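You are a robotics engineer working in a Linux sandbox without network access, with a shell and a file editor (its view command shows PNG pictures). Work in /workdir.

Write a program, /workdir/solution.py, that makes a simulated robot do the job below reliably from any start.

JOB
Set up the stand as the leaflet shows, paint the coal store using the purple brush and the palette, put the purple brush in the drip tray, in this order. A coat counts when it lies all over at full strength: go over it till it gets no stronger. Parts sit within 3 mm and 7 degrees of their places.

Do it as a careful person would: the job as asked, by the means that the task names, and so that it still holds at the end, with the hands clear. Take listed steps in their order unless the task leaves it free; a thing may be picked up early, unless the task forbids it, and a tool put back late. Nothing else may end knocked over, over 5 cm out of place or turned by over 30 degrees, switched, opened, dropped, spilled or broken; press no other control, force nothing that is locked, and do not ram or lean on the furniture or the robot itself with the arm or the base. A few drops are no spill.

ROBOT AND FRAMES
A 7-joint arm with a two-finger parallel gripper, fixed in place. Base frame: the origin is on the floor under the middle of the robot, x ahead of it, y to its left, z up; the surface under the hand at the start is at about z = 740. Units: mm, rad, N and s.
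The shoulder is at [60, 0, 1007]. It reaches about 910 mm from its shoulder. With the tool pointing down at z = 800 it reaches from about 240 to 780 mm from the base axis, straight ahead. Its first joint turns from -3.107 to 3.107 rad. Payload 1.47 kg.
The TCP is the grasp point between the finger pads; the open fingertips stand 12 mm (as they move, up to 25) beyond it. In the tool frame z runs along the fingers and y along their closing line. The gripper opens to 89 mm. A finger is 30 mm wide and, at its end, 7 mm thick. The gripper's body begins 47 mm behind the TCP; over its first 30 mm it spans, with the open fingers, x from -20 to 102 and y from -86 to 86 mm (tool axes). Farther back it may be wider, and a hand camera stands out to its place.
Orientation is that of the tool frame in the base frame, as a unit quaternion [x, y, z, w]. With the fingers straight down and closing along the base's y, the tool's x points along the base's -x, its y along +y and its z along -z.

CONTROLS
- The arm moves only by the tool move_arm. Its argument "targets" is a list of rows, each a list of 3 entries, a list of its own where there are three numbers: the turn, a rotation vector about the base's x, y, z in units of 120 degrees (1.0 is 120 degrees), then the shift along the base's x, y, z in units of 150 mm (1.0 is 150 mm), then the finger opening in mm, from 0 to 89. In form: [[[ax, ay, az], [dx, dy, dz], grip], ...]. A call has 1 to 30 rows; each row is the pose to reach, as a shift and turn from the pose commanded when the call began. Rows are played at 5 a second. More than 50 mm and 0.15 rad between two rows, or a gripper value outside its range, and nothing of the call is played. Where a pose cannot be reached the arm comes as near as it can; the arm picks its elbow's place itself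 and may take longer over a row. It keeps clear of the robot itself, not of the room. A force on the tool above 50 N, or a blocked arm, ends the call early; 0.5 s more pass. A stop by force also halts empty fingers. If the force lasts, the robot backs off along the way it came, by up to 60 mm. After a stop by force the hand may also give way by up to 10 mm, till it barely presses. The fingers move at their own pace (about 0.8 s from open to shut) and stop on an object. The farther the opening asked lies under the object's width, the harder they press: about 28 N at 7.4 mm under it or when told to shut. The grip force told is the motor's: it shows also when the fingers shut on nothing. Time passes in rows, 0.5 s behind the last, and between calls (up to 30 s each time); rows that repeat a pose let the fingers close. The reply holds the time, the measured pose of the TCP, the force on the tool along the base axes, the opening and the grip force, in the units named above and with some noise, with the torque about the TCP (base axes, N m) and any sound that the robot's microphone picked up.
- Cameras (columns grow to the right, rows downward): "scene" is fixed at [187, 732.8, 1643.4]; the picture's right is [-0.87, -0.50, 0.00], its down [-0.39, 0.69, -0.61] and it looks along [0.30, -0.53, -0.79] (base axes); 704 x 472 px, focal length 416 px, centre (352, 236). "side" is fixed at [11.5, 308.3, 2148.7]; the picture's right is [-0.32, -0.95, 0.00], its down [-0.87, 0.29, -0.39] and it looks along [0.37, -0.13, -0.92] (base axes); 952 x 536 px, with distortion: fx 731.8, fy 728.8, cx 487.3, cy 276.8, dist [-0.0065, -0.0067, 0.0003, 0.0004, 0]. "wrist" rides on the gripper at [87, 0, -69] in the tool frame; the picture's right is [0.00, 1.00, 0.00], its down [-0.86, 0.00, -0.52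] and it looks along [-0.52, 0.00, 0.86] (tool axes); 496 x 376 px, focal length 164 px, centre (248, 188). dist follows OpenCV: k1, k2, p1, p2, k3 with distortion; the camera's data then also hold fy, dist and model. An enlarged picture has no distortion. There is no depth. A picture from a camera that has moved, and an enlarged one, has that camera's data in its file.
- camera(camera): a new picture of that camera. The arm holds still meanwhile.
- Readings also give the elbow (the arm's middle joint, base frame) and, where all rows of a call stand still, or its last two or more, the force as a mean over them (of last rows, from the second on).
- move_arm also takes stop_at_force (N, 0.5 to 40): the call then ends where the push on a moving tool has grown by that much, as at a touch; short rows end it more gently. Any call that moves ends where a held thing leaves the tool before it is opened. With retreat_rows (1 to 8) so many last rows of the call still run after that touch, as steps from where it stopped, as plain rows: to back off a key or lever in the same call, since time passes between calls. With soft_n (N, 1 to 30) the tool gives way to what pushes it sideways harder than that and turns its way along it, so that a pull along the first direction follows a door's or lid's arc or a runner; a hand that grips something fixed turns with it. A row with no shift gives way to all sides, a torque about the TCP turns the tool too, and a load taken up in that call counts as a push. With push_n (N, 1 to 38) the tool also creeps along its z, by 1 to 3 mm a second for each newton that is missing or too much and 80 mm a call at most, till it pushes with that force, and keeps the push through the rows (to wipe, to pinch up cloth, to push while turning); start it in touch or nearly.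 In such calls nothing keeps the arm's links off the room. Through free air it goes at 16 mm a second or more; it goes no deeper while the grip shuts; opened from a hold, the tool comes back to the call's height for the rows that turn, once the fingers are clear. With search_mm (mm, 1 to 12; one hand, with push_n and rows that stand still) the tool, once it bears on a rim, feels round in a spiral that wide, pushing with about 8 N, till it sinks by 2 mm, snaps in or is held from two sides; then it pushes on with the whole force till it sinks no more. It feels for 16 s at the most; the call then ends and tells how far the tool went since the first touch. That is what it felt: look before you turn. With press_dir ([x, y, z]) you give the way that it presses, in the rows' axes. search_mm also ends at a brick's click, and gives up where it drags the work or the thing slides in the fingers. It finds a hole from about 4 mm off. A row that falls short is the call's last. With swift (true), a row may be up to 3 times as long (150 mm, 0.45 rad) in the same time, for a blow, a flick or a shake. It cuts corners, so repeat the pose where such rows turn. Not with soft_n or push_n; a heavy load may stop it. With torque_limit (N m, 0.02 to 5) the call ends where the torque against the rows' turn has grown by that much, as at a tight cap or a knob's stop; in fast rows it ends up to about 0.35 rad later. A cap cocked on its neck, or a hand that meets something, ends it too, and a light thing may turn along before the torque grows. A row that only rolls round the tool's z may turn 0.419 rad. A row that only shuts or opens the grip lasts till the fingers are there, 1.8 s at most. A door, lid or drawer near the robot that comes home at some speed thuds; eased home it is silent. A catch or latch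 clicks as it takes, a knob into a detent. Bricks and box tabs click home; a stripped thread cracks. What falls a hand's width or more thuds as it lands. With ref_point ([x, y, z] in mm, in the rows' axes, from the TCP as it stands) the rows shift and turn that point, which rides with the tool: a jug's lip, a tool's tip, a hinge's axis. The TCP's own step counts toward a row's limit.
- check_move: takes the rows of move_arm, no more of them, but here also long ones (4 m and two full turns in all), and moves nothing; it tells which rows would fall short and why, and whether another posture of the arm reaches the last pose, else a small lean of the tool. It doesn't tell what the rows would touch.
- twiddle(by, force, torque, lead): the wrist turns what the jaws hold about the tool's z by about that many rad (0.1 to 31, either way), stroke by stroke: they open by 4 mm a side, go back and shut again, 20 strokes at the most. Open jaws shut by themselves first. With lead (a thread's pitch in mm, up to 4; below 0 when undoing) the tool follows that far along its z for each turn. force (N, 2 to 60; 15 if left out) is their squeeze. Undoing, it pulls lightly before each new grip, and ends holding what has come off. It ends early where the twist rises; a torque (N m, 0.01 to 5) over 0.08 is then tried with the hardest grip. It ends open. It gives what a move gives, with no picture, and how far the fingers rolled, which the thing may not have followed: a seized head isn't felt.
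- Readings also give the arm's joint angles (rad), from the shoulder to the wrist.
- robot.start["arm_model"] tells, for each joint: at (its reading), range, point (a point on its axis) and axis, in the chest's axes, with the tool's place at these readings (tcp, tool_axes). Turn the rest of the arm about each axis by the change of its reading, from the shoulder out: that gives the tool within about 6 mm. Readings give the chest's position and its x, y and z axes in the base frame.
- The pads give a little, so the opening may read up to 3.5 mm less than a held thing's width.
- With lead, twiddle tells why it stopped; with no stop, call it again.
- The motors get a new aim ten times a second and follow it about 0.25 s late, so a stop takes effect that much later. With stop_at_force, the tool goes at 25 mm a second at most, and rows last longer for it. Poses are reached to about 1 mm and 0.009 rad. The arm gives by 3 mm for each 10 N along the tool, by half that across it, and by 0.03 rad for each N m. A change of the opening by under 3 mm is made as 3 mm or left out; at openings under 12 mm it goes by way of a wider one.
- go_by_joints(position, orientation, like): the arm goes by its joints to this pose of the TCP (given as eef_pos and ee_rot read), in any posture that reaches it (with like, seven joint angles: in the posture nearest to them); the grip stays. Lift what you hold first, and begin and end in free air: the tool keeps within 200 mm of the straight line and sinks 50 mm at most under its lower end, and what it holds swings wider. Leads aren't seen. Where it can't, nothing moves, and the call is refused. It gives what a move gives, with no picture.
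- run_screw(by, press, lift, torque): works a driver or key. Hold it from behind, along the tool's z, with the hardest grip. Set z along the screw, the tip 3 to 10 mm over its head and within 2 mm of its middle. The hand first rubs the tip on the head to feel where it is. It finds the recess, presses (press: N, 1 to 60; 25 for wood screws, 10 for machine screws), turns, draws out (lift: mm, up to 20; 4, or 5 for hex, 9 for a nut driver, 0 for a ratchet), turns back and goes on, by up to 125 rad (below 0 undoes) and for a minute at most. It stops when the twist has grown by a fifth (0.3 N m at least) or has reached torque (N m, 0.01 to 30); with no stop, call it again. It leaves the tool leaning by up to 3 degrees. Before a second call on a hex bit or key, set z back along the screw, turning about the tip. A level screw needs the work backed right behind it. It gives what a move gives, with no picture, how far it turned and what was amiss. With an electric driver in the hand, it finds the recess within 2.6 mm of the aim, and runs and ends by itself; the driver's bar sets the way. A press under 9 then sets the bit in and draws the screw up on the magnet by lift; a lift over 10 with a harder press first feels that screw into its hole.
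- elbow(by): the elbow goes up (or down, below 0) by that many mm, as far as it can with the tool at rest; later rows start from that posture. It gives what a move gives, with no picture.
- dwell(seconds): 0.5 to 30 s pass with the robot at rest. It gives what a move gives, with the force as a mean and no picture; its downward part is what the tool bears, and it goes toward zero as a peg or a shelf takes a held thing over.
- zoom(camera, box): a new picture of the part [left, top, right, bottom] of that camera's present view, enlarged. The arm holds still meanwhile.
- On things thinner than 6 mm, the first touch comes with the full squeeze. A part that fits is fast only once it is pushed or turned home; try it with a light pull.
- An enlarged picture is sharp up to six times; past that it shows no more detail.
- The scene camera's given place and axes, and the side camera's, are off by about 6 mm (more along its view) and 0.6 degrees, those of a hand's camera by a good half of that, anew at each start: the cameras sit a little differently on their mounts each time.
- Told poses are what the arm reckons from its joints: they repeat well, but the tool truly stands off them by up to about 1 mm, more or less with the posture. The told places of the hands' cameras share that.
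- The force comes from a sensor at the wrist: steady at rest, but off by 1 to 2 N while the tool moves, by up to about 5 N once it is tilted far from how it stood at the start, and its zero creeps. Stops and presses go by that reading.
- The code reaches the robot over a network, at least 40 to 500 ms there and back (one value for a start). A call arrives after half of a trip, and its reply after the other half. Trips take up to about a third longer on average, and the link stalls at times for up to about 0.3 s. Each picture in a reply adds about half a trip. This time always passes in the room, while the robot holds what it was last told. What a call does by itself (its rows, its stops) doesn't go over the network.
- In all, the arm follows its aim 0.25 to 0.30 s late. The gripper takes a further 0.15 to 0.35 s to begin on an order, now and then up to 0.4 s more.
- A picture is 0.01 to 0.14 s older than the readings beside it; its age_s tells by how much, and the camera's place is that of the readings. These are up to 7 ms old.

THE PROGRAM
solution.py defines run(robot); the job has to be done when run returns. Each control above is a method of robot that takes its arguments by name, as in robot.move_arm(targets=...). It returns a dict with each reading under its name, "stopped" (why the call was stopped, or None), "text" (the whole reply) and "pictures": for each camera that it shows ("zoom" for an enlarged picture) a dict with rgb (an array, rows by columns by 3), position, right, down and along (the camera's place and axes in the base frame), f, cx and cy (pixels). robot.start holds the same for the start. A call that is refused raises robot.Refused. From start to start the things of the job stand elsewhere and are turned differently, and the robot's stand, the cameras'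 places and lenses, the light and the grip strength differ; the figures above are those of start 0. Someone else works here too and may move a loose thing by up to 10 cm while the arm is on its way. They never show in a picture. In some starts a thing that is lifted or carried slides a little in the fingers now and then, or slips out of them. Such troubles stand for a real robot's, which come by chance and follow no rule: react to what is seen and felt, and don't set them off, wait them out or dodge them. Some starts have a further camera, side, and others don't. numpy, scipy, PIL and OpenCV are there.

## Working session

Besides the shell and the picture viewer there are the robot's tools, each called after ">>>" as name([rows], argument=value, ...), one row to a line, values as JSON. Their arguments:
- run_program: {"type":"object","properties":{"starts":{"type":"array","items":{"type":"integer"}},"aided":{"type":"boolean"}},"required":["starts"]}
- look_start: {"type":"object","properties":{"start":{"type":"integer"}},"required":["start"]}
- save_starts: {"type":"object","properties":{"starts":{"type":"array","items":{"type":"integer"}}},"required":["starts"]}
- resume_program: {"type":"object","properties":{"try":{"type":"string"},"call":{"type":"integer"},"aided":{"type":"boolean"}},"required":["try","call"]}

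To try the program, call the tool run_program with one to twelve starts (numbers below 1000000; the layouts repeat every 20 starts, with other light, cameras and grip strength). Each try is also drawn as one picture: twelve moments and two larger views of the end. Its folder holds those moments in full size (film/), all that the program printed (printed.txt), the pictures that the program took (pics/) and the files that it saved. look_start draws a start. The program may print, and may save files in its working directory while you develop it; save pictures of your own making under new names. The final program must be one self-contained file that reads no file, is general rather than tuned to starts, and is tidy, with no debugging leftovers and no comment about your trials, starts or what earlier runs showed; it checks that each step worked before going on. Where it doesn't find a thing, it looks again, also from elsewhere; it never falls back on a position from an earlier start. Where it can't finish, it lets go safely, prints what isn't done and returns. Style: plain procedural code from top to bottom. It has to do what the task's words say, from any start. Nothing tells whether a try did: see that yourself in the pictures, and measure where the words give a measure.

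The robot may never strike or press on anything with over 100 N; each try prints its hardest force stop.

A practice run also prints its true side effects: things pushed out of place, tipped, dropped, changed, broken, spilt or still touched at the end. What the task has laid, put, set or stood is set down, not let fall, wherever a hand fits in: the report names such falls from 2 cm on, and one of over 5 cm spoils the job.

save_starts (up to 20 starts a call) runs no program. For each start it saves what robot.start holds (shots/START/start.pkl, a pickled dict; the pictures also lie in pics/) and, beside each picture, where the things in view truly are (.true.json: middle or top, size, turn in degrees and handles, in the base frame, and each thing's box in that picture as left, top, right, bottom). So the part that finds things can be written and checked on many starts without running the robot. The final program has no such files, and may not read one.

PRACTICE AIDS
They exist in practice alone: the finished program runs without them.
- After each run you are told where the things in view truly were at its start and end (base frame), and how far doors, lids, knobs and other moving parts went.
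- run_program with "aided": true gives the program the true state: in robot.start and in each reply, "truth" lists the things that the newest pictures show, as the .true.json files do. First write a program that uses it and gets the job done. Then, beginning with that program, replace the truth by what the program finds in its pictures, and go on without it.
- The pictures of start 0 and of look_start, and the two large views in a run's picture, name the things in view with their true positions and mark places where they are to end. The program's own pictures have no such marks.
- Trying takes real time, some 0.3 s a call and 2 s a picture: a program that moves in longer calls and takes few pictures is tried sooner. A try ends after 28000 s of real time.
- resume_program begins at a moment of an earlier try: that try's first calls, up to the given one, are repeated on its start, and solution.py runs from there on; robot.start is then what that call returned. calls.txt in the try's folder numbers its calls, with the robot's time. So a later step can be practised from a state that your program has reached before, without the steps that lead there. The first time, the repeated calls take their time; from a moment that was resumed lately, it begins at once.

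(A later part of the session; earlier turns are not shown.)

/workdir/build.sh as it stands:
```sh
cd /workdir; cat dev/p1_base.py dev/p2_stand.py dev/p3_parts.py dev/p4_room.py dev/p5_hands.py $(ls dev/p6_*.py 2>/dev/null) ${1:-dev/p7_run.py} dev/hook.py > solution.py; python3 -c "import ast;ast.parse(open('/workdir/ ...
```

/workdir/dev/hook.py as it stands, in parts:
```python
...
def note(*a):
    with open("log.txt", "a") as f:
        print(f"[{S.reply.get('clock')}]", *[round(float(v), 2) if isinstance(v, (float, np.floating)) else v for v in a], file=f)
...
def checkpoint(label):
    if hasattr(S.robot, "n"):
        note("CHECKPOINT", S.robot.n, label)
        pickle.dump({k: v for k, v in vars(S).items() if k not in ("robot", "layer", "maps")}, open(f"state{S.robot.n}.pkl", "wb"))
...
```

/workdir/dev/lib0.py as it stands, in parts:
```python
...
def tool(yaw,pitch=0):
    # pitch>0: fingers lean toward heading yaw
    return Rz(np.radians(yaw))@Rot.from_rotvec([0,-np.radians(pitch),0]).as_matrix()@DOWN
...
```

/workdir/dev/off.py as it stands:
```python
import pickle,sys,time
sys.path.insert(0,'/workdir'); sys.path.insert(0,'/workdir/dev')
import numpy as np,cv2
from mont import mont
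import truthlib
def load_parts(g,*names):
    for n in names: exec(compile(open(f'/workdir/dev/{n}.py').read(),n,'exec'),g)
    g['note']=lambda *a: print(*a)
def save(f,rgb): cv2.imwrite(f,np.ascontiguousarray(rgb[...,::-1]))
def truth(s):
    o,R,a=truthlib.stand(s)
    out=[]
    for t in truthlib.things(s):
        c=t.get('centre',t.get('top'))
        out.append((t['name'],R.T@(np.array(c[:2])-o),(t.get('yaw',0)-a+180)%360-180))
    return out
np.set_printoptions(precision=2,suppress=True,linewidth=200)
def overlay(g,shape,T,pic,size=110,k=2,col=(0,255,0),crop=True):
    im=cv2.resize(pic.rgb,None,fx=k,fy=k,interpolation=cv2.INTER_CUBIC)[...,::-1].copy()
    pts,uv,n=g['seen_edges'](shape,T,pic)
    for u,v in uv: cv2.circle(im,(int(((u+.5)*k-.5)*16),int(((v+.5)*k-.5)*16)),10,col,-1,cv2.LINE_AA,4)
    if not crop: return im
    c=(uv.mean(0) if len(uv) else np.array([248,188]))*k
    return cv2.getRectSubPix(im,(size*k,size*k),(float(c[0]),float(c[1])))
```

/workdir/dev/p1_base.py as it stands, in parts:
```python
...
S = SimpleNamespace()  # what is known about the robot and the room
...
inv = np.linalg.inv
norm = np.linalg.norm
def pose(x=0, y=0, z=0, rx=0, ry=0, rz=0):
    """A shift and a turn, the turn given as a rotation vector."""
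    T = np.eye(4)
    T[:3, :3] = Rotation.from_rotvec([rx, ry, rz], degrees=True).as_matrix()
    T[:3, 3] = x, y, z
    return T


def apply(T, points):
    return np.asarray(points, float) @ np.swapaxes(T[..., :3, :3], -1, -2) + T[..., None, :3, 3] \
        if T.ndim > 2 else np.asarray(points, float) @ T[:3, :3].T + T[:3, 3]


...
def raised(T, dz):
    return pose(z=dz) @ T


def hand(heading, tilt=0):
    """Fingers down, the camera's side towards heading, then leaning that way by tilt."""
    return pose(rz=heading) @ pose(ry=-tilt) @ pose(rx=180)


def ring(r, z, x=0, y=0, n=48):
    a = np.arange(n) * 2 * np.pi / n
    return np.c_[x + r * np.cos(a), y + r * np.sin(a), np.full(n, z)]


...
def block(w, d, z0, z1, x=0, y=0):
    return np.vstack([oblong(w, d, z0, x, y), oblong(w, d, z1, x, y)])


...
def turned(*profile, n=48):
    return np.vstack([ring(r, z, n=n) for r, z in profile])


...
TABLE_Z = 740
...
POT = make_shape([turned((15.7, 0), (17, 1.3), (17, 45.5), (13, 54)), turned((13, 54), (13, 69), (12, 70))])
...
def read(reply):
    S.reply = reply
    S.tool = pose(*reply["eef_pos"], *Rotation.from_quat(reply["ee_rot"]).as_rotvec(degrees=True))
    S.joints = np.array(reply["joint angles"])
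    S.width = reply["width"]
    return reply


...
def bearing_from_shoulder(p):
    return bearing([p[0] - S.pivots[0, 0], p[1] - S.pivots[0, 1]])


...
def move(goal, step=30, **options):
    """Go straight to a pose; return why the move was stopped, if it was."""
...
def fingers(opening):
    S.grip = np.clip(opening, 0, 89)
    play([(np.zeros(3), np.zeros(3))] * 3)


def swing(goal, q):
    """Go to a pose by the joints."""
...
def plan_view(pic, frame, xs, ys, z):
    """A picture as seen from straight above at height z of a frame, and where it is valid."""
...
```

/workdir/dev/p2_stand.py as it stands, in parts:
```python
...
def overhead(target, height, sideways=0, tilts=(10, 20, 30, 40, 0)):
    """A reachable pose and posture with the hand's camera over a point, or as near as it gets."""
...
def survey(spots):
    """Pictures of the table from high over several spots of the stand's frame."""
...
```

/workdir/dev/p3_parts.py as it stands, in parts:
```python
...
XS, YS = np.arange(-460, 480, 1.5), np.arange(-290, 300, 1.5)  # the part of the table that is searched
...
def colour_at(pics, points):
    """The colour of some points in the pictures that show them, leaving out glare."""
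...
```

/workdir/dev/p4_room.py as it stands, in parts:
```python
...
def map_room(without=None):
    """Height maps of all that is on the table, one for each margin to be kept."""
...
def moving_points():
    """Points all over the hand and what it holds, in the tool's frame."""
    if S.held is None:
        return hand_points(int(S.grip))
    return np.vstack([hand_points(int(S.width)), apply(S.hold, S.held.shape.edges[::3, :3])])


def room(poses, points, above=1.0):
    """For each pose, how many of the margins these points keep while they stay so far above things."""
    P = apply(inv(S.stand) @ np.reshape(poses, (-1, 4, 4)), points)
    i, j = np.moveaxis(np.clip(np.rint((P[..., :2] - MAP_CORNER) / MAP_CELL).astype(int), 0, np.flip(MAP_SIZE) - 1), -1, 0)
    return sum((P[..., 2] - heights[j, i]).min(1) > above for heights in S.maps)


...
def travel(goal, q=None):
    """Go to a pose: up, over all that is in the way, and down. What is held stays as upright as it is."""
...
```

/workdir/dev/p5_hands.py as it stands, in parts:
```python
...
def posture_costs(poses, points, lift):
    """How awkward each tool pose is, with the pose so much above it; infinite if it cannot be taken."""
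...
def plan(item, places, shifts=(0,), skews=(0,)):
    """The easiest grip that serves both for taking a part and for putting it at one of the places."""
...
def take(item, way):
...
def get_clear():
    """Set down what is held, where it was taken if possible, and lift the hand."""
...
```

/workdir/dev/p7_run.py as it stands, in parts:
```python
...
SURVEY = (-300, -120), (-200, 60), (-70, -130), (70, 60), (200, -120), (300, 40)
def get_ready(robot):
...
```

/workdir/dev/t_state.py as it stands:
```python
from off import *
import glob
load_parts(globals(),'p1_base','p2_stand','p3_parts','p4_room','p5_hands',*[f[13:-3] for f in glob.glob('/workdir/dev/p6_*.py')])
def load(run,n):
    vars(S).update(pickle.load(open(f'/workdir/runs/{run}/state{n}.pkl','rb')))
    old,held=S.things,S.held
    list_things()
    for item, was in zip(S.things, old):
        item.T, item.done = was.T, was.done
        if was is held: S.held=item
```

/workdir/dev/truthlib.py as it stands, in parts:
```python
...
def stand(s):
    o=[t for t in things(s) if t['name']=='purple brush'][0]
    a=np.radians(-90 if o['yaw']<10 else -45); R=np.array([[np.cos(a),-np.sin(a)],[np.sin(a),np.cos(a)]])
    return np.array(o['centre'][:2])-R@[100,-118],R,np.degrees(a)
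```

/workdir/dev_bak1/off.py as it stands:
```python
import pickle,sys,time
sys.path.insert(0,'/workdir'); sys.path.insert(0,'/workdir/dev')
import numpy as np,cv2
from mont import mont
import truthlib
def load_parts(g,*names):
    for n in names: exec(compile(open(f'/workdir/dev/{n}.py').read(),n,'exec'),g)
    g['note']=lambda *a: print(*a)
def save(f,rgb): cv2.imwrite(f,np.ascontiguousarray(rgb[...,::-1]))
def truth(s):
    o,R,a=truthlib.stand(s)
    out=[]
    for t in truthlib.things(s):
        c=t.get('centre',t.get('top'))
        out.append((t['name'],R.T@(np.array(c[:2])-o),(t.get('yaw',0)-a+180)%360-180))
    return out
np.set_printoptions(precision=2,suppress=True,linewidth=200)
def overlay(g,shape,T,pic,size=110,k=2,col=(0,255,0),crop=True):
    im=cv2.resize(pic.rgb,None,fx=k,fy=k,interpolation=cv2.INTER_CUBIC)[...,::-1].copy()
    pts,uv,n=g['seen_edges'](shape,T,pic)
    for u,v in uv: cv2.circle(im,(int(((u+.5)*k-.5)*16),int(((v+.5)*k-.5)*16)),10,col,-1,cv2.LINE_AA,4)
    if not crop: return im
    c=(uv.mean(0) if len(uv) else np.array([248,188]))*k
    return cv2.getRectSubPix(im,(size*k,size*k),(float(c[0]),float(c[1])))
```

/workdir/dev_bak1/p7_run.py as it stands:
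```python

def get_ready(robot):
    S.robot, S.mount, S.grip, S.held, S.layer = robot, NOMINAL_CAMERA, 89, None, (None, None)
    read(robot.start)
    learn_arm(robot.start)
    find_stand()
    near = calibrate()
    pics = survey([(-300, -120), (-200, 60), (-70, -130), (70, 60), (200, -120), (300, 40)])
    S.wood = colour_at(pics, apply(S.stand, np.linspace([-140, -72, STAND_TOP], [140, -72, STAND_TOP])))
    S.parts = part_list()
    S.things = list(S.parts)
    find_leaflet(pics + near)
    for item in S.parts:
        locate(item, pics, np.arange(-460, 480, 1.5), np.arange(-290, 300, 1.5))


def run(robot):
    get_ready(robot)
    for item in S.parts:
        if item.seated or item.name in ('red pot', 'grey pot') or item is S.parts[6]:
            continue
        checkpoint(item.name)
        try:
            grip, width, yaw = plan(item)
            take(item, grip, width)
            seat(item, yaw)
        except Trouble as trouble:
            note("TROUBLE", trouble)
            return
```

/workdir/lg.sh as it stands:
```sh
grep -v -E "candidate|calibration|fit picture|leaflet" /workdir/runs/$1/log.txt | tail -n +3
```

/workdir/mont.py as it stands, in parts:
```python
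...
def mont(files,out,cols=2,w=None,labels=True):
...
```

View /workdir/tmp_m.png

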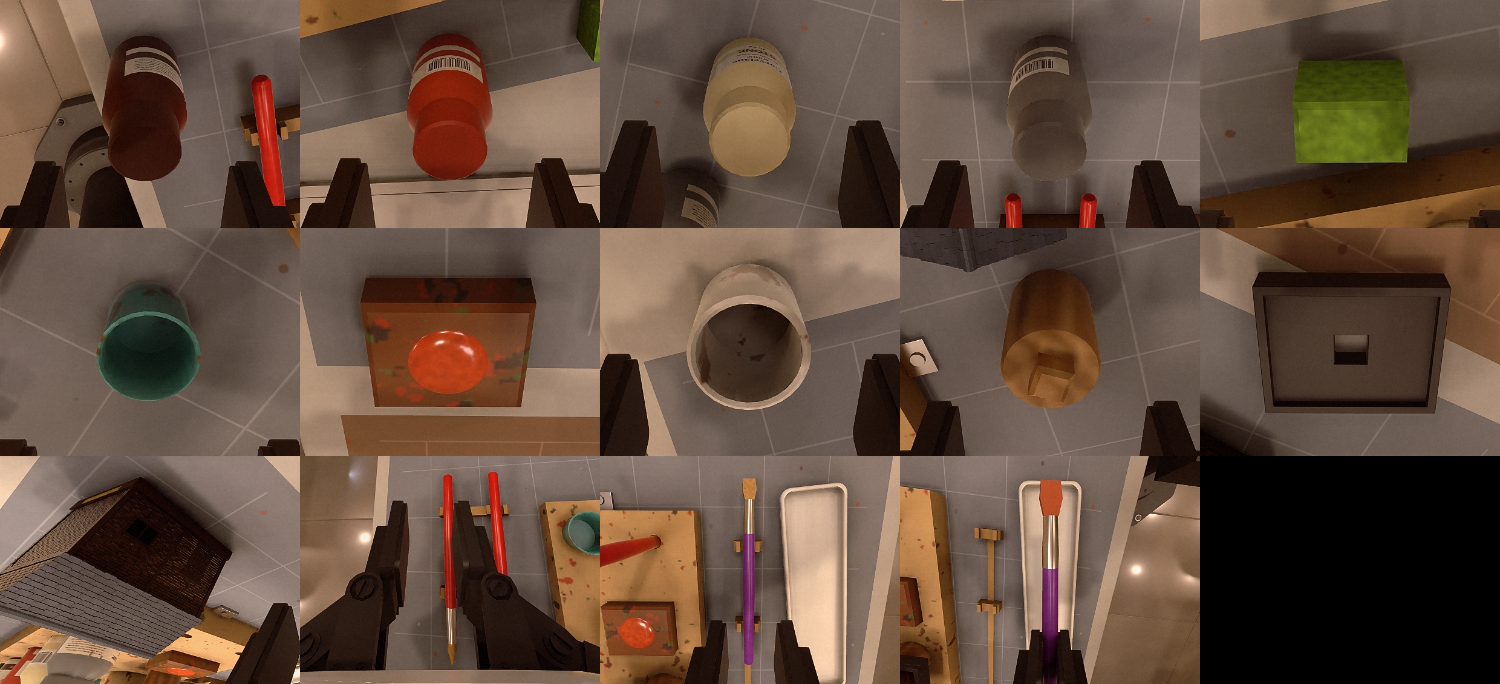

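```bash
cd /workdir && cp -r dev dev_bak2 && cat > dev/x_drop_tail.py <<'E'

def run(robot):
    get_ready(robot)
    rng = np.random.default_rng(int(abs(S.stand[0, 3] * 100)))
    order = [S.parts[i] for i in rng.permutation(len(S.parts))] + [S.brush]
    for item in order:
        try:
            map_room(item)
            way = plan(item, [item.T])
            if way.cost > 9: continue
            take(item, way)
            map_room()
            spots = np.array([S.stand @ pose(x, y) for x in range(-300, 301, 20) for y in range(-140, 101, 20)])
            spots = spots[(abs(norm(spots[:, :2, 3] - S.pivots[0, :2], axis=1) - 530) < 130)]
            free = room(raised(spots, 23), turned((45, 1), (20, 1), (1, 1), n=16), 0) >= 2
            for _ in range(20):
                spot = spots[free][rng.integers(free.sum())][:3, 3]
                tilt = rng.choice([0, 30, 55, 65, -50])
                T = hand(bearing_from_shoulder(spot) + rng.uniform(-70, 70), tilt)
                T[:3, 3] = spot + [0, 0, rng.uniform(85, 150)]
                if np.isfinite(posture_costs(T[None], moving_points(), 10)[0]): break
            travel(T)
            S.held = None
            fingers(S.width + 25)
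            S.robot.dwell(seconds=2)
            note("DROPPED", item.name, tilt, T[:3, 3])
            item.T = None
            move(raised(S.tool, 80))
            S.NB = [t for t in S.robot.camera(camera="scene")["truth"] if item.name.split()[-1] in t["name"]]
            for t in S.NB:
                c = apply(inv(S.stand), t["centre"])
                if t["tilt"] > 5 or item.shape is not POT: S.rack.append(block(45, 45, 0, t["foot_top_z"][1] - 740, c[0], c[1]))
        except Trouble as trouble:
            note("TROUBLE", item.name, trouble)
            get_clear()
    fingers(89)
    move(raised(S.tool, max(0, TABLE_Z + 260 - S.tool[2, 3])))
    pics = survey(np.add(SURVEY, apply(pose(rz=140), [45, 0, 0])[:2]))
    truth = {}
    for cam in ("scene", "side"):
        try:
            for t in S.robot.camera(camera=cam)["truth"]: truth[t["name"], tuple(t.get("centre", t.get("top")))] = t
        except Exception: pass
    swing(*overhead(apply(S.stand, [0, 0, 0]), 500))
    for t in S.robot.camera(camera="wrist")["truth"]: truth[t["name"], tuple(t.get("centre", t.get("top")))] = t
    pickle.dump(dict(pics=[SimpleNamespace(**{k: v for k, v in vars(p).items() if k != "clear"}) for p in pics], truth=list(truth.values())), open("fallen.pkl", "wb"))
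    checkpoint("end")
E
cat dev/p7_run.py dev/x_drop_tail.py > dev/x_drop.py && sh build.sh dev/x_drop.py
```

```text
(no output)
```

>>> run_program(starts=[0,3,6,9,13,16], aided=true)

```text
start 0: the program ran to its end; ended at 349 s after 215 calls; force stops 0; side effects: none; picture: runs/026_start0/film.png
truly, at the start (base frame, mm): stubby brown paint pot middle [581.0, 538.0, 775.0], turned 29.0 degrees; stubby red paint pot middle [674.0, 560.0, 775.0], turned 60.0 degrees; stubby cream paint pot middle [500.0, 540.0, 775.0], turned 64.0 degrees; stubby grey paint pot middle [415.0, 519.0, 775.0], turned -157.0 degrees; thimble cup middle [434.0, 32.0, 753.0], turned -80.0 degrees; thimble cup middle [375.0, 25.0, 753.0], turned 15.0 degrees; brush washing beaker middle [389.0, 586.0, 764.0], turned -92.0 degrees; dabbing sponge middle [617.0, 459.0, 755.0], turned -121.0 degrees; wooden painting handle middle [374.0, -47.0, 768.0], turned -36.0 degrees; model cradle middle [597.0, 45.0, 747.0], turned 151.0 degrees; coal store middle [668.0, -45.0, 774.0], turned 0.0 degrees; palette middle [480.0, -59.0, 749.0], turned -62.0 degrees; red round brush middle [432.0, 372.0, 756.0], turned 1.0 degrees; red round brush middle [474.0, 372.0, 756.0], turned 1.0 degrees; purple brush middle [474.0, 166.0, 756.0], turned 1.0 degrees; drip tray top [407.0, 164.0, 744.0], turned -90.0 degrees
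truly, at the end (base frame, mm): stubby brown paint pot middle [499.0, 517.0, 757.0], turned 10.0 degrees; stubby red paint pot middle [743.0, 158.0, 757.0], turned -7.0 degrees; stubby cream paint pot middle [445.0, -10.0, 757.0], turned 58.0 degrees; stubby grey paint pot middle [479.0, 30.0, 757.0], turned -162.0 degrees; thimble cup middle [440.0, 25.0, 753.0], turned -85.0 degrees; thimble cup middle [499.0, 70.0, 753.0], turned -36.0 degrees; brush washing beaker middle [389.0, 586.0, 764.0], turned -92.0 degrees; dabbing sponge middle [459.0, 381.0, 752.0], turned -180.0 degrees; wooden painting handle middle [619.0, 328.0, 779.0], turned -30.0 degrees; model cradle middle [546.0, 62.0, 747.0], turned -178.0 degrees; coal store middle [654.0, 12.0, 764.0], turned -26.0 degrees; palette middle [480.0, -60.0, 749.0], turned -62.0 degrees; red round brush middle [432.0, 372.0, 756.0], turned 1.0 degrees; red round brush middle [518.0, -39.0, 745.0], turned 54.0 degrees; purple brush middle [474.0, 166.0, 756.0], turned 1.0 degrees; drip tray top [407.0, 165.0, 744.0], turned -90.0 degrees

start 3: the program ran to its end; ended at 392 s after 223 calls; force stops 0; side effects: none; picture: runs/026_start3/film.png
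truly, at the start (base frame, mm): stubby brown paint pot middle [168.0, 593.0, 775.0], turned -88.0 degrees; stubby red paint pot middle [277.0, 342.0, 775.0], turned 70.0 degrees; stubby cream paint pot middle [233.0, 538.0, 775.0], turned 135.0 degrees; stubby grey paint pot middle [150.0, 490.0, 775.0], turned 137.0 degrees; thimble cup middle [531.0, 148.0, 753.0], turned -62.0 degrees; thimble cup middle [650.0, 326.0, 753.0], turned 27.0 degrees; brush washing beaker middle [334.0, 624.0, 764.0], turned -27.0 degrees; dabbing sponge middle [379.0, 702.0, 755.0], turned 177.0 degrees; wooden painting handle middle [643.0, 171.0, 768.0], turned 139.0 degrees; model cradle middle [586.0, 257.0, 747.0], turned -152.0 degrees; coal store middle [710.0, 247.0, 774.0], turned -25.0 degrees; palette middle [573.0, 100.0, 749.0], turned -69.0 degrees; red round brush middle [290.0, 392.0, 756.0], turned 46.0 degrees; red round brush middle [320.0, 422.0, 756.0], turned 46.0 degrees; purple brush middle [465.0, 276.0, 756.0], turned 46.0 degrees; drip tray top [413.0, 239.0, 744.0], turned -45.0 degrees
truly, at the end (base frame, mm): stubby brown paint pot middle [358.0, 352.0, 757.0], turned 51.0 degrees; stubby red paint pot middle [533.0, 407.0, 779.0], turned -175.0 degrees; stubby cream paint pot middle [250.0, 558.0, 757.0], turned -61.0 degrees; stubby grey paint pot middle [400.0, 524.0, 779.0], turned 130.0 degrees; thimble cup middle [531.0, 148.0, 753.0], turned -62.0 degrees; thimble cup middle [639.0, 255.0, 754.0], turned 61.0 degrees; brush washing beaker middle [334.0, 624.0, 764.0], turned -27.0 degrees; dabbing sponge middle [602.0, 359.0, 772.0], turned 141.0 degrees; wooden painting handle middle [306.0, 496.0, 757.0], turned -38.0 degrees; model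 cradle middle [586.0, 257.0, 747.0], turned -152.0 degrees; coal store middle [482.0, 460.0, 790.0], turned -165.0 degrees; palette middle [512.0, 238.0, 761.0], turned -174.0 degrees; red round brush middle [290.0, 392.0, 756.0], turned 45.0 degrees; red round brush middle [452.0, 397.0, 767.0], turned 17.0 degrees; purple brush middle [454.0, 295.0, 760.0], turned -150.0 degrees; drip tray top [413.0, 238.0, 744.0], turned -45.0 degrees

start 6: the program ran to its end; ended at 390 s after 223 calls; force stops 0; side effects: none; picture: runs/026_start6/film.png
truly, at the start (base frame, mm): stubby brown paint pot middle [195.0, 406.0, 775.0], turned -95.0 degrees; stubby red paint pot middle [596.0, 333.0, 775.0], turned 61.0 degrees; stubby cream paint pot middle [117.0, 407.0, 775.0], turned -135.0 degrees; stubby grey paint pot middle [451.0, 536.0, 775.0], turned 16.0 degrees; thimble cup middle [280.0, 198.0, 753.0], turned 80.0 degrees; thimble cup middle [606.0, 131.0, 753.0], turned 73.0 degrees; brush washing beaker middle [271.0, 454.0, 764.0], turned 136.0 degrees; dabbing sponge middle [397.0, 504.0, 755.0], turned -171.0 degrees; wooden painting handle middle [520.0, 7.0, 768.0], turned -70.0 degrees; model cradle middle [712.0, 112.0, 747.0], turned 46.0 degrees; coal store middle [675.0, 224.0, 774.0], turned -28.0 degrees; palette middle [584.0, -30.0, 749.0], turned 81.0 degrees; red round brush middle [290.0, 250.0, 756.0], turned 46.0 degrees; red round brush middle [320.0, 280.0, 756.0], turned 46.0 degrees; purple brush middle [465.0, 134.0, 756.0], turned 46.0 degrees; drip tray top [414.0, 102.0, 744.0], turned -45.0 degrees
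truly, at the end (base frame, mm): stubby brown paint pot middle [715.0, 97.0, 787.0], turned 169.0 degrees; stubby red paint pot middle [287.0, 355.0, 775.0], turned -85.0 degrees; stubby cream paint pot middle [600.0, 31.0, 757.0], turned -33.0 degrees; stubby grey paint pot middle [420.0, 107.0, 767.0], turned 147.0 degrees; thimble cup middle [280.0, 198.0, 753.0], turned 80.0 degrees; thimble cup middle [621.0, 112.0, 754.0], turned 57.0 degrees; brush washing beaker middle [271.0, 454.0, 764.0], turned 136.0 degrees; dabbing sponge middle [382.0, 306.0, 778.0], turned 164.0 degrees; wooden painting handle middle [340.0, 546.0, 757.0], turned 45.0 degrees; model cradle middle [712.0, 112.0, 747.0], turned 46.0 degrees; coal store middle [536.0, 259.0, 786.0], turned -37.0 degrees; palette middle [497.0, 220.0, 771.0], turned 59.0 degrees; red round brush middle [553.0, 98.0, 745.0], turned -33.0 degrees; red round brush middle [320.0, 280.0, 756.0], turned 46.0 degrees; purple brush middle [466.0, 135.0, 756.0], turned 46.0 degrees; drip tray top [412.0, 98.0, 744.0], turned -46.0 degrees

start 9: the program ran to its end; ended at 335 s after 173 calls; force stops 0; side effects: none; picture: runs/026_start9/film.png
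truly, at the start (base frame, mm): stubby brown paint pot middle [421.0, 436.0, 775.0], turned 22.0 degrees; stubby red paint pot middle [319.0, 563.0, 775.0], turned -104.0 degrees; stubby cream paint pot middle [356.0, 481.0, 775.0], turned -3.0 degrees; stubby grey paint pot middle [539.0, 521.0, 775.0], turned 75.0 degrees; thimble cup middle [302.0, -15.0, 753.0], turned 139.0 degrees; thimble cup middle [397.0, 58.0, 753.0], turned 168.0 degrees; brush washing beaker middle [416.0, 559.0, 764.0], turned -162.0 degrees; dabbing sponge middle [634.0, 450.0, 755.0], turned 174.0 degrees; wooden painting handle middle [605.0, 268.0, 768.0], turned -129.0 degrees; model cradle middle [486.0, 7.0, 747.0], turned -20.0 degrees; coal store middle [702.0, -17.0, 774.0], turned -4.0 degrees; palette middle [400.0, -51.0, 749.0], turned 0.0 degrees; red round brush middle [332.0, 372.0, 756.0], turned 1.0 degrees; red round brush middle [374.0, 372.0, 756.0], turned 1.0 degrees; purple brush middle [374.0, 166.0, 756.0], turned 1.0 degrees; drip tray top [314.0, 175.0, 744.0], turned -96.0 degrees
truly, at the end (base frame, mm): stubby brown paint pot middle [550.0, 7.0, 757.0], turned -134.0 degrees; stubby red paint pot middle [319.0, 563.0, 775.0], turned -104.0 degrees; stubby cream paint pot middle [356.0, 481.0, 775.0], turned -3.0 degrees; stubby grey paint pot middle [539.0, 521.0, 775.0], turned 75.0 degrees; thimble cup middle [302.0, -15.0, 753.0], turned 139.0 degrees; thimble cup middle [397.0, 58.0, 753.0], turned 168.0 degrees; brush washing beaker middle [644.0, 165.0, 762.0], turned 95.0 degrees; dabbing sponge middle [650.0, 470.0, 755.0], turned 169.0 degrees; wooden painting handle middle [605.0, 268.0, 768.0], turned -129.0 degrees; model cradle middle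 [588.0, 439.0, 747.0], turned 67.0 degrees; coal store middle [702.0, -17.0, 774.0], turned -4.0 degrees; palette middle [400.0, -51.0, 749.0], turned 0.0 degrees; red round brush middle [332.0, 372.0, 756.0], turned 1.0 degrees; red round brush middle [374.0, 372.0, 756.0], turned 1.0 degrees; purple brush middle [374.0, 166.0, 756.0], turned 1.0 degrees; drip tray top [314.0, 175.0, 744.0], turned -96.0 degrees

start 13: the program ran to its end; ended at 435 s after 248 calls; force stops 0; side effects: none; picture: runs/026_start13/film.png
truly, at the start (base frame, mm): stubby brown paint pot middle [135.0, 451.0, 775.0], turned -120.0 degrees; stubby red paint pot middle [278.0, 477.0, 775.0], turned 140.0 degrees; stubby cream paint pot middle [192.0, 400.0, 775.0], turned -147.0 degrees; stubby grey paint pot middle [377.0, 488.0, 775.0], turned 48.0 degrees; thimble cup middle [563.0, -20.0, 753.0], turned -168.0 degrees; thimble cup middle [674.0, 119.0, 753.0], turned 23.0 degrees; brush washing beaker middle [434.0, 625.0, 764.0], turned 12.0 degrees; dabbing sponge middle [325.0, 524.0, 755.0], turned -178.0 degrees; wooden painting handle middle [826.0, 212.0, 768.0], turned -173.0 degrees; model cradle middle [718.0, 230.0, 747.0], turned 155.0 degrees; coal store middle [770.0, 130.0, 774.0], turned -33.0 degrees; palette middle [668.0, 25.0, 749.0], turned 38.0 degrees; red round brush middle [325.0, 286.0, 756.0], turned 46.0 degrees; red round brush middle [355.0, 315.0, 756.0], turned 46.0 degrees; purple brush middle [501.0, 170.0, 756.0], turned 46.0 degrees; drip tray top [487.0, 111.0, 744.0], turned -47.0 degrees
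truly, at the end (base frame, mm): stubby brown paint pot middle [793.0, -36.0, 757.0], turned 127.0 degrees; stubby red paint pot middle [384.0, 559.0, 757.0], turned 41.0 degrees; stubby cream paint pot middle [319.0, 500.0, 757.0], turned -4.0 degrees; stubby grey paint pot middle [287.0, 388.0, 757.0], turned 127.0 degrees; thimble cup middle [868.0, 9.0, 755.0], turned -108.0 degrees; thimble cup middle [808.0, -63.0, 754.0], turned 12.0 degrees; brush washing beaker middle [456.0, 340.0, 784.0], turned 136.0 degrees; dabbing sponge middle [422.0, 369.0, 772.0], turned -70.0 degrees; wooden painting handle middle [556.0, 273.0, 779.0], turned 105.0 degrees; model cradle middle [630.0, 396.0, 747.0], turned 55.0 degrees; coal store middle [412.0, 205.0, 770.0], turned 152.0 degrees; palette middle [685.0, 140.0, 749.0], turned 69.0 degrees; red round brush middle [325.0, 286.0, 756.0], turned 46.0 degrees; red round brush middle [474.0, 170.0, 758.0], turned 167.0 degrees; purple brush middle [551.0, 166.0, 745.0], turned 42.0 degrees; drip tray top [487.0, 111.0, 744.0], turned -47.0 degrees

start 16: the program ran to its end; ended at 410 s after 193 calls; force stops 0; side effects: none; picture: runs/026_start16/film.png
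truly, at the start (base frame, mm): stubby brown paint pot middle [230.0, 609.0, 775.0], turned 42.0 degrees; stubby red paint pot middle [558.0, 329.0, 775.0], turned -5.0 degrees; stubby cream paint pot middle [372.0, 655.0, 775.0], turned 94.0 degrees; stubby grey paint pot middle [301.0, 668.0, 775.0], turned -57.0 degrees; thimble cup middle [327.0, 136.0, 753.0], turned -103.0 degrees; thimble cup middle [384.0, 213.0, 753.0], turned 9.0 degrees; brush washing beaker middle [269.0, 737.0, 764.0], turned 85.0 degrees; dabbing sponge middle [552.0, 408.0, 755.0], turned -12.0 degrees; wooden painting handle middle [448.0, 192.0, 768.0], turned -123.0 degrees; model cradle middle [496.0, 97.0, 747.0], turned -63.0 degrees; coal store middle [525.0, 193.0, 774.0], turned 79.0 degrees; palette middle [263.0, 121.0, 749.0], turned -90.0 degrees; red round brush middle [282.0, 522.0, 756.0], turned 1.0 degrees; red round brush middle [324.0, 522.0, 756.0], turned 1.0 degrees; purple brush middle [324.0, 316.0, 756.0], turned 1.0 degrees; drip tray top [267.0, 334.0, 744.0], turned -84.0 degrees
truly, at the end (base frame, mm): stubby brown paint pot middle [270.0, 524.0, 757.0], turned 137.0 degrees; stubby red paint pot middle [558.0, 329.0, 775.0], turned -5.0 degrees; stubby cream paint pot middle [261.0, 662.0, 757.0], turned 37.0 degrees; stubby grey paint pot middle [301.0, 668.0, 775.0], turned -57.0 degrees; thimble cup middle [327.0, 136.0, 753.0], turned -103.0 degrees; thimble cup middle [473.0, 451.0, 775.0], turned 41.0 degrees; brush washing beaker middle [269.0, 737.0, 764.0], turned 85.0 degrees; dabbing sponge middle [330.0, 412.0, 753.0], turned -180.0 degrees; wooden painting handle middle [448.0, 192.0, 768.0], turned -123.0 degrees; model cradle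 middle [482.0, 320.0, 769.0], turned 34.0 degrees; coal store middle [525.0, 193.0, 774.0], turned 79.0 degrees; palette middle [263.0, 121.0, 749.0], turned -90.0 degrees; red round brush middle [349.0, 294.0, 766.0], turned -98.0 degrees; red round brush middle [325.0, 523.0, 756.0], turned 2.0 degrees; purple brush middle [325.0, 316.0, 756.0], turned 1.0 degrees; drip tray top [267.0, 334.0, 744.0], turned -84.0 degrees
```

```bash
cd /workdir && cat > dev/t_fall0.py <<'E'
from t_state import *
import re
def fallen(run):
    n=re.findall(r'CHECKPOINT (\d+) end',open(f'/workdir/runs/{run}/log.txt').read())[0]
    load(run,n)
    d=pickle.load(open(f'/workdir/runs/{run}/fallen.pkl','rb'))
    return d['pics'],d['truth']
if __name__=='__main__':
    ims=[]
    for s in (0,3,6,9,13,16):
        pics,tr=fallen(f'026_start{s}')
        acc=np.zeros((len(YS),len(XS),3)); c=np.zeros((len(YS),len(XS),1))
        for p in pics:
            im,v=plan_view(p,S.stand,XS,YS,20); acc+=im*v[...,None]; c+=v[...,None]
        ims.append((acc/np.maximum(c,1)).astype(np.uint8)[::-1,:,::-1].copy())
        print(s,[(t['name'].split()[-2:],apply(inv(S.stand),t.get('centre',t.get('top'))).round().tolist(),t.get('tilt')) for t in tr if t.get('tilt',0)>3 and not ('brush' in t['name'] and abs(t['centre'][2]-756)<1.5)])
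    mont(ims,'/workdir/tmp_m.png',2,750)
E
cd dev && python3 t_fall0.py; grep -h TROUBLE ../runs/026*/log.txt
```

```text
0 [(['paint', 'pot'], [-251.0, -92.0, 17.0], 90), (['paint', 'pot'], [108.0, 151.0, 17.0], 90), (['paint', 'pot'], [276.0, -147.0, 17.0], 90), (['paint', 'pot'], [236.0, -113.0, 17.0], 90), (['thimble', 'cup'], [196.0, -93.0, 13.0], 180), (['dabbing', 'sponge'], [-115.0, -132.0, 12.0], 93), (['painting', 'handle'], [-62.0, 28.0, 39.0], 89), (['coal', 'store'], [254.0, 62.0, 24.0], 88), (['round', 'brush'], [305.0, -74.0, 5.0], 90)]
3 [(['paint', 'pot'], [-31.0, -139.0, 18.0], 90), (['paint', 'pot'], [54.0, 23.0, 40.0], 89), (['paint', 'pot'], [-253.0, -70.0, 18.0], 90), (['paint', 'pot'], [-123.0, 12.0, 40.0], 91), (['thimble', 'cup'], [236.0, -9.0, 15.0], 85), (['dabbing', 'sponge'], [136.0, 38.0, 33.0], 90), (['painting', 'handle'], [-170.0, -75.0, 18.0], 90), (['coal', 'store'], [-20.0, 25.0, 51.0], 142), (['palette'], [159.0, -111.0, 22.0], 90), (['round', 'brush'], [4.0, -41.0, 28.0], 90), (['purple', 'brush'], [77.0, -112.0, 21.0], 95)]
6 [(['paint', 'pot'], [301.0, 32.0, 46.0], 10), (['paint', 'pot'], [267.0, -96.0, 16.0], 90), (['paint', 'pot'], [86.0, -170.0, 26.0], 79), (['thimble', 'cup'], [224.0, -24.0, 13.0], 85), (['dabbing', 'sponge'], [-82.0, -56.0, 37.0], 90), (['painting', 'handle'], [-281.0, 84.0, 16.0], 90), (['coal', 'store'], [60.0, 20.0, 45.0], 88), (['round', 'brush'], [186.0, -82.0, 4.0], 90)]
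9 [(['paint', 'pot'], [258.0, 59.0, 17.0], 90), (['washing', 'beaker'], [100.0, 152.0, 22.0], 90)]
13 [(['paint', 'pot'], [451.0, -57.0, 16.0], 90), (['paint', 'pot'], [-259.0, 74.0, 16.0], 90), (['paint', 'pot'], [-263.0, -14.0, 16.0], 90), (['paint', 'pot'], [-206.0, -116.0, 16.0], 90), (['thimble', 'cup'], [472.0, 28.0, 14.0], 79), (['thimble', 'cup'], [481.0, -65.0, 13.0], 5), (['washing', 'beaker'], [-53.0, -30.0, 43.0], 90), (['dabbing', 'sponge'], [-98.0, -33.0, 31.0], 90), (['painting', 'handle'], [65.0, -6.0, 38.0], 91), (['model', 'cradle'], [30.0, 133.0, 6.0], 180), (['coal', 'store'], [11.0, -156.0, 29.0], 88), (['palette'], [250.0, -9.0, 8.0], 180), (['round', 'brush'], [80.0, -137.0, 17.0], 96), (['purple', 'brush'], [137.0, -85.0, 4.0], 90)]
16 [(['paint', 'pot'], [-109.0, -172.0, 17.0], 90), (['paint', 'pot'], [-247.0, -181.0, 17.0], 90), (['thimble', 'cup'], [-36.0, 31.0, 35.0], 180), (['dabbing', 'sponge'], [3.0, -112.0, 13.0], 82), (['round', 'brush'], [121.0, -93.0, 26.0], 92)]
[297.5] TROUBLE cradle the cradle is not where it was
[306.7] TROUBLE palette the palette slipped out of the fingers
[237.0] TROUBLE coal store there is no free way for the hand
[256.4] TROUBLE palette there is no free way for the hand
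[269.7] TROUBLE handle there is no free way for the hand
[284.1] TROUBLE red pot there is no free way for the hand
[364.3] TROUBLE brown pot the brown pot slipped out of the fingers
[172.7] TROUBLE sponge the hand did not get there
[179.0] TROUBLE cream pot there is no free way for the hand
[190.8] TROUBLE handle there is no free way for the hand
[202.7] TROUBLE palette there is no free way for the hand
[216.2] TROUBLE red pot there is no free way for the hand
[228.9] TROUBLE thimble cup there is no free way for the hand
[241.0] TROUBLE red brush there is no free way for the hand
[252.9] TROUBLE coal store there is no free way for the hand
[265.2] TROUBLE red brush there is no free way for the hand
[275.9] TROUBLE thimble cup there is no free way for the hand
[286.4] TROUBLE grey pot there is no free way for the hand
[297.2] TROUBLE purple brush there is no free way for the hand
```

View /workdir/tmp_m.png

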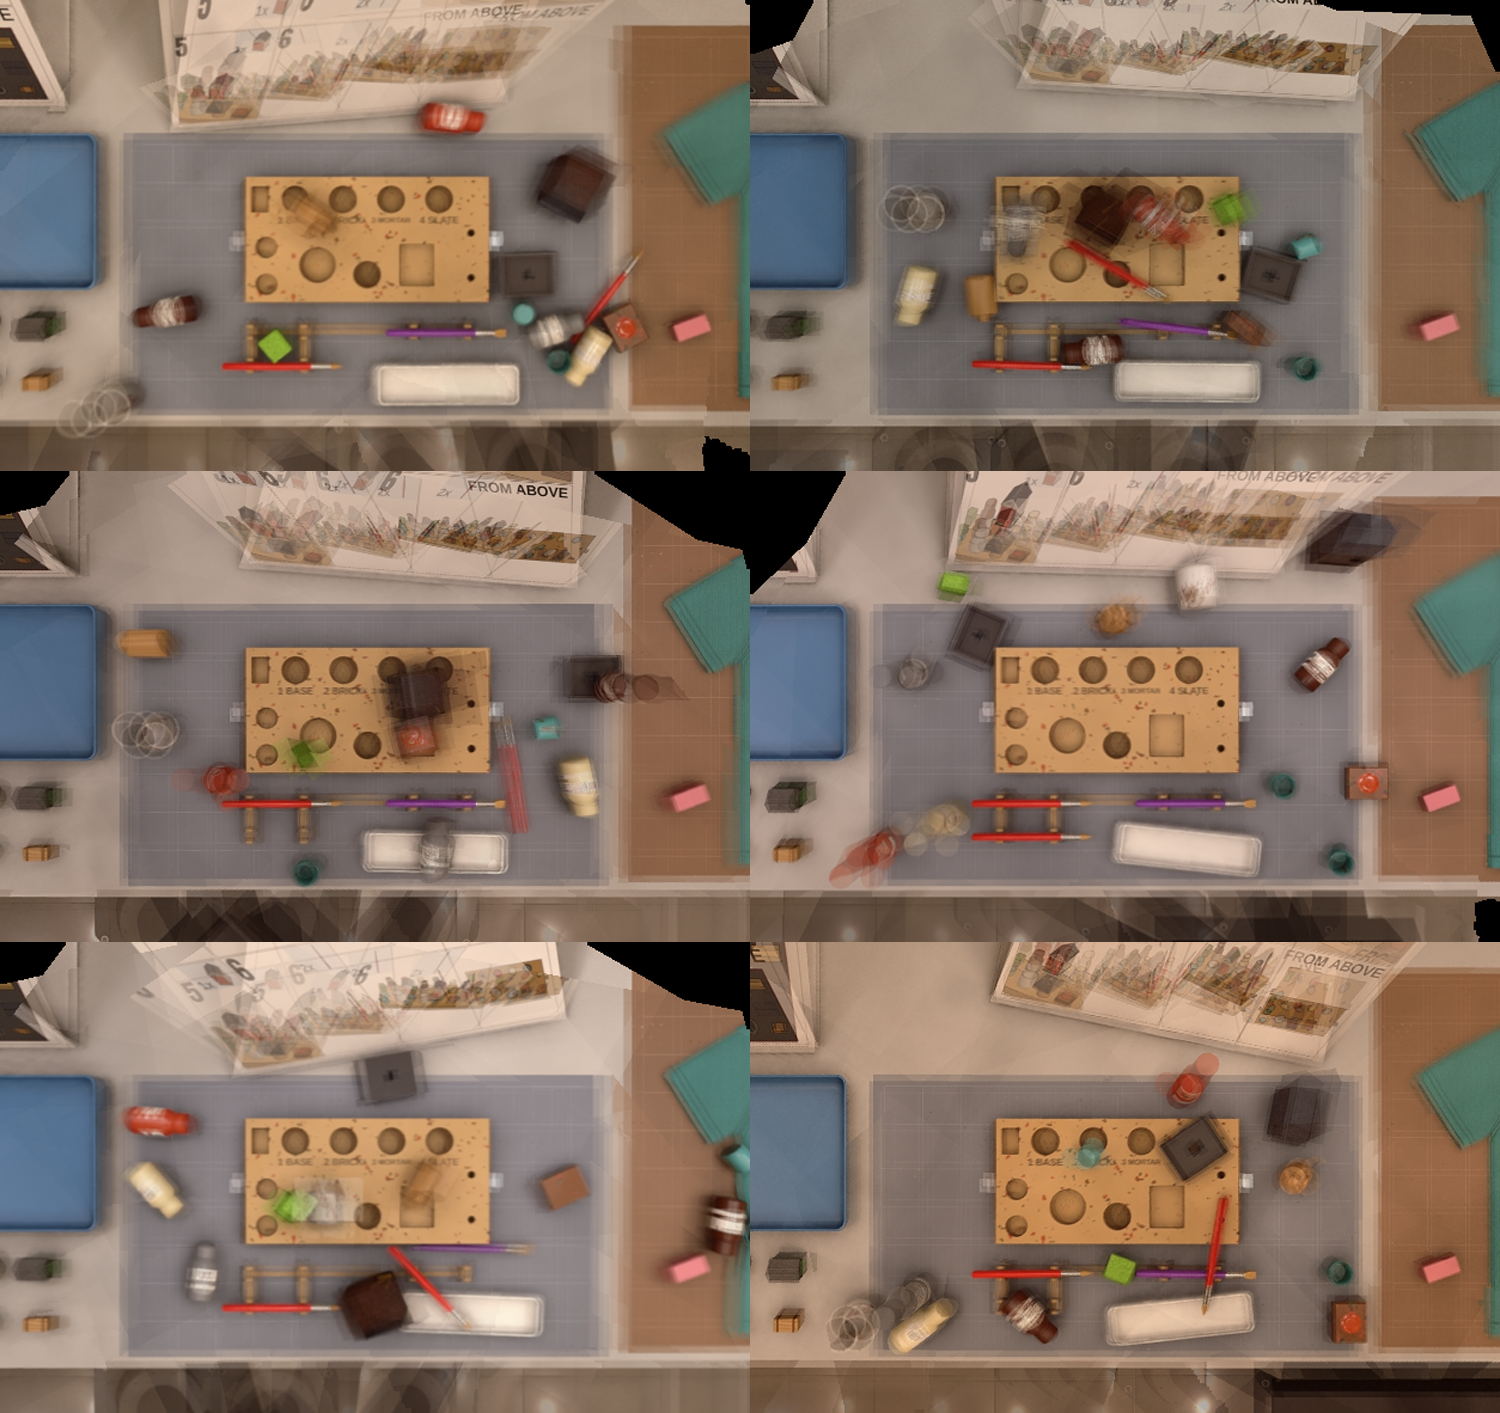

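```bash
cd /workdir && cat > dev/t_fall1.py <<'E'
from t_fall0 import *
rows=[]
for s in (0,3,6,9,13,16):
    pics,tr=fallen(f'026_start{s}')
    for t in tr:
        if t.get('tilt',0)>30 and 'brush' not in t['name'].split()[-1]:
            c=np.array(t['centre'])
            rows.append((t['name'],s,t['tilt'],colour_at(pics,c+ring(7,0,n=12))-S.wood))
for r in sorted(rows,key=lambda r:r[0]): print(*r)
for it in S.things: print(it.name,it.colour)
E
cd dev && python3 t_fall1.py; cd ..; sh lg.sh 026_start9 | cut -c1-200 | grep -B8 -A3 "did not get"
```

```text
brush washing beaker 9 90 [ 0.04 -0.12  0.31]
brush washing beaker 13 90 [ 0.31 -0.18  0.31]
coal store 0 88 [-1.07  0.09  0.24]
coal store 3 142 [-1.64  0.55 -0.08]
coal store 6 88 [-1.09 -0.05  0.4 ]
coal store 13 88 [-1.51  0.49 -0.07]
dabbing sponge 0 93 [-0.32 -0.49 -0.68]
dabbing sponge 3 90 [-0.36 -0.5  -0.7 ]
dabbing sponge 6 90 [-0.62 -0.44 -0.81]
dabbing sponge 13 90 [-0.23 -0.48 -0.57]
dabbing sponge 16 82 [-0.32 -0.49 -0.74]
model cradle 13 180 [-0.77 -0.1   0.32]
palette 3 90 [-0.8   0.28 -0.02]
palette 13 180 [-0.41  0.13  0.11]
stubby brown paint pot 0 90 [-0.18 -0.05  0.26]
stubby brown paint pot 3 90 [-0.64  0.05  0.2 ]
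stubby brown paint pot 9 90 [ 0.02 -0.13  0.3 ]
stubby brown paint pot 13 90 [ 0.11 -0.14  0.28]
stubby brown paint pot 16 90 [-0.05 -0.12  0.27]
stubby cream paint pot 0 90 [ 0.23 -0.16  0.31]
stubby cream paint pot 3 90 [ 0.24 -0.15  0.3 ]
stubby cream paint pot 6 90 [ 0.2  -0.16  0.3 ]
stubby cream paint pot 13 90 [ 0.19 -0.13  0.14]
stubby cream paint pot 16 90 [ 0.12 -0.13  0.17]
stubby grey paint pot 0 90 [ 0.22 -0.18  0.34]
stubby grey paint pot 3 91 [ 0.01 -0.17  0.35]
stubby grey paint pot 6 79 [-0.2  -0.17  0.35]
stubby grey paint pot 13 90 [ 0.04 -0.18  0.34]
stubby red paint pot 0 90 [0.04 0.1  0.29]
stubby red paint pot 3 89 [-0.16  0.14  0.26]
stubby red paint pot 13 90 [-0.49  0.6   0.01]
thimble cup 0 180 [-0.18 -0.6   0.37]
thimble cup 3 85 [-0.21 -0.7   0.37]
thimble cup 6 85 [-0.16 -0.68  0.36]
thimble cup 13 79 [-0.27 -0.69  0.34]
thimble cup 16 180 [ 0.08 -0.62  0.38]
wooden painting handle 0 89 [-0.11  0.07 -0.08]
wooden painting handle 3 90 [-0.34  0.1  -0.19]
wooden painting handle 6 90 [-0.28  0.09 -0.12]
wooden painting handle 13 91 [-0.15  0.07 -0.08]
brown pot (-0.91, 0.34, 0.09)
red pot (-0.52, 0.66, -0.02)
cream pot (0.27, -0.14, 0.15)
grey pot (-0.16, -0.18, 0.37)
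sponge (-0.26, -0.48, -0.62)
thimble cup (-0.75, -0.69, 0.31)
thimble cup (-0.75, -0.69, 0.31)
palette (-0.55, 0.66, -0.29)
beaker (0.2, -0.19, 0.34)
handle (-0.13, 0.05, 0.01)
cradle (-0.78, -0.07, 0.32)
coal store (-0.75, -0.16, 0.43)
red brush (-0.55, 1.15, 0.15)
red brush (-0.55, 1.15, 0.15)
purple brush (-0.28, 0.4, 1.1)
drip tray (0.37, -0.19, 0.33)
[143.2] travel 30 rows, height 387.31 joints [ 2.89 -0.57 -2.02  2.25  0.79  0.13 -1.68] planned [ 0.74  0.29  0.03  2.17  1.44  0.53 -2.05]
[143.2] confirm brown pot 0.92 [-0.34  0.08 -0.17] [ 0.  0. -0.]
[144.8] confirm brown pot 0.85 [-0.1   0.06 -0.01] [0. 0. 0.]
[150.6] gripped 33.4 24.3 [-1.6, -1.2, 1.7]
[160.3] travel 30 rows, height 178.6 joints [ 2.43 -0.23 -2.36  2.2  -0.24  0.79  1.  ] planned [ 0.05  0.17 -0.    2.2   0.    0.78  0.82]
[162.3] DROPPED brown pot 0 [531.39  24.68 851.33]
[166.3] plan sponge 5.95 tilt 30.0 at [ 0.    0.   39.01] width 32 place [-185.42  141.69   -0.01] 84.05
[172.7] travel 14 rows, height 107.58 joints [ 3.06 -1.43 -1.55  1.4  -1.9   1.58  1.49] planned [ 0.78  0.81 -0.05  1.34 -0.56  0.71  1.24]
[172.7] TROUBLE sponge the hand did not get there
[176.5] plan cream pot 1.8 tilt 0.0 at [ 0.  0. 42.] width 34 place [-216.08 -136.35    0.41] -0.0
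[179.0] TROUBLE cream pot there is no free way for the hand
[188.4] plan handle 2.93 tilt 15.0 at [ 0.    0.   46.59] width 34 place [ -3.07 113.33  -0.2 ] -21.64
```

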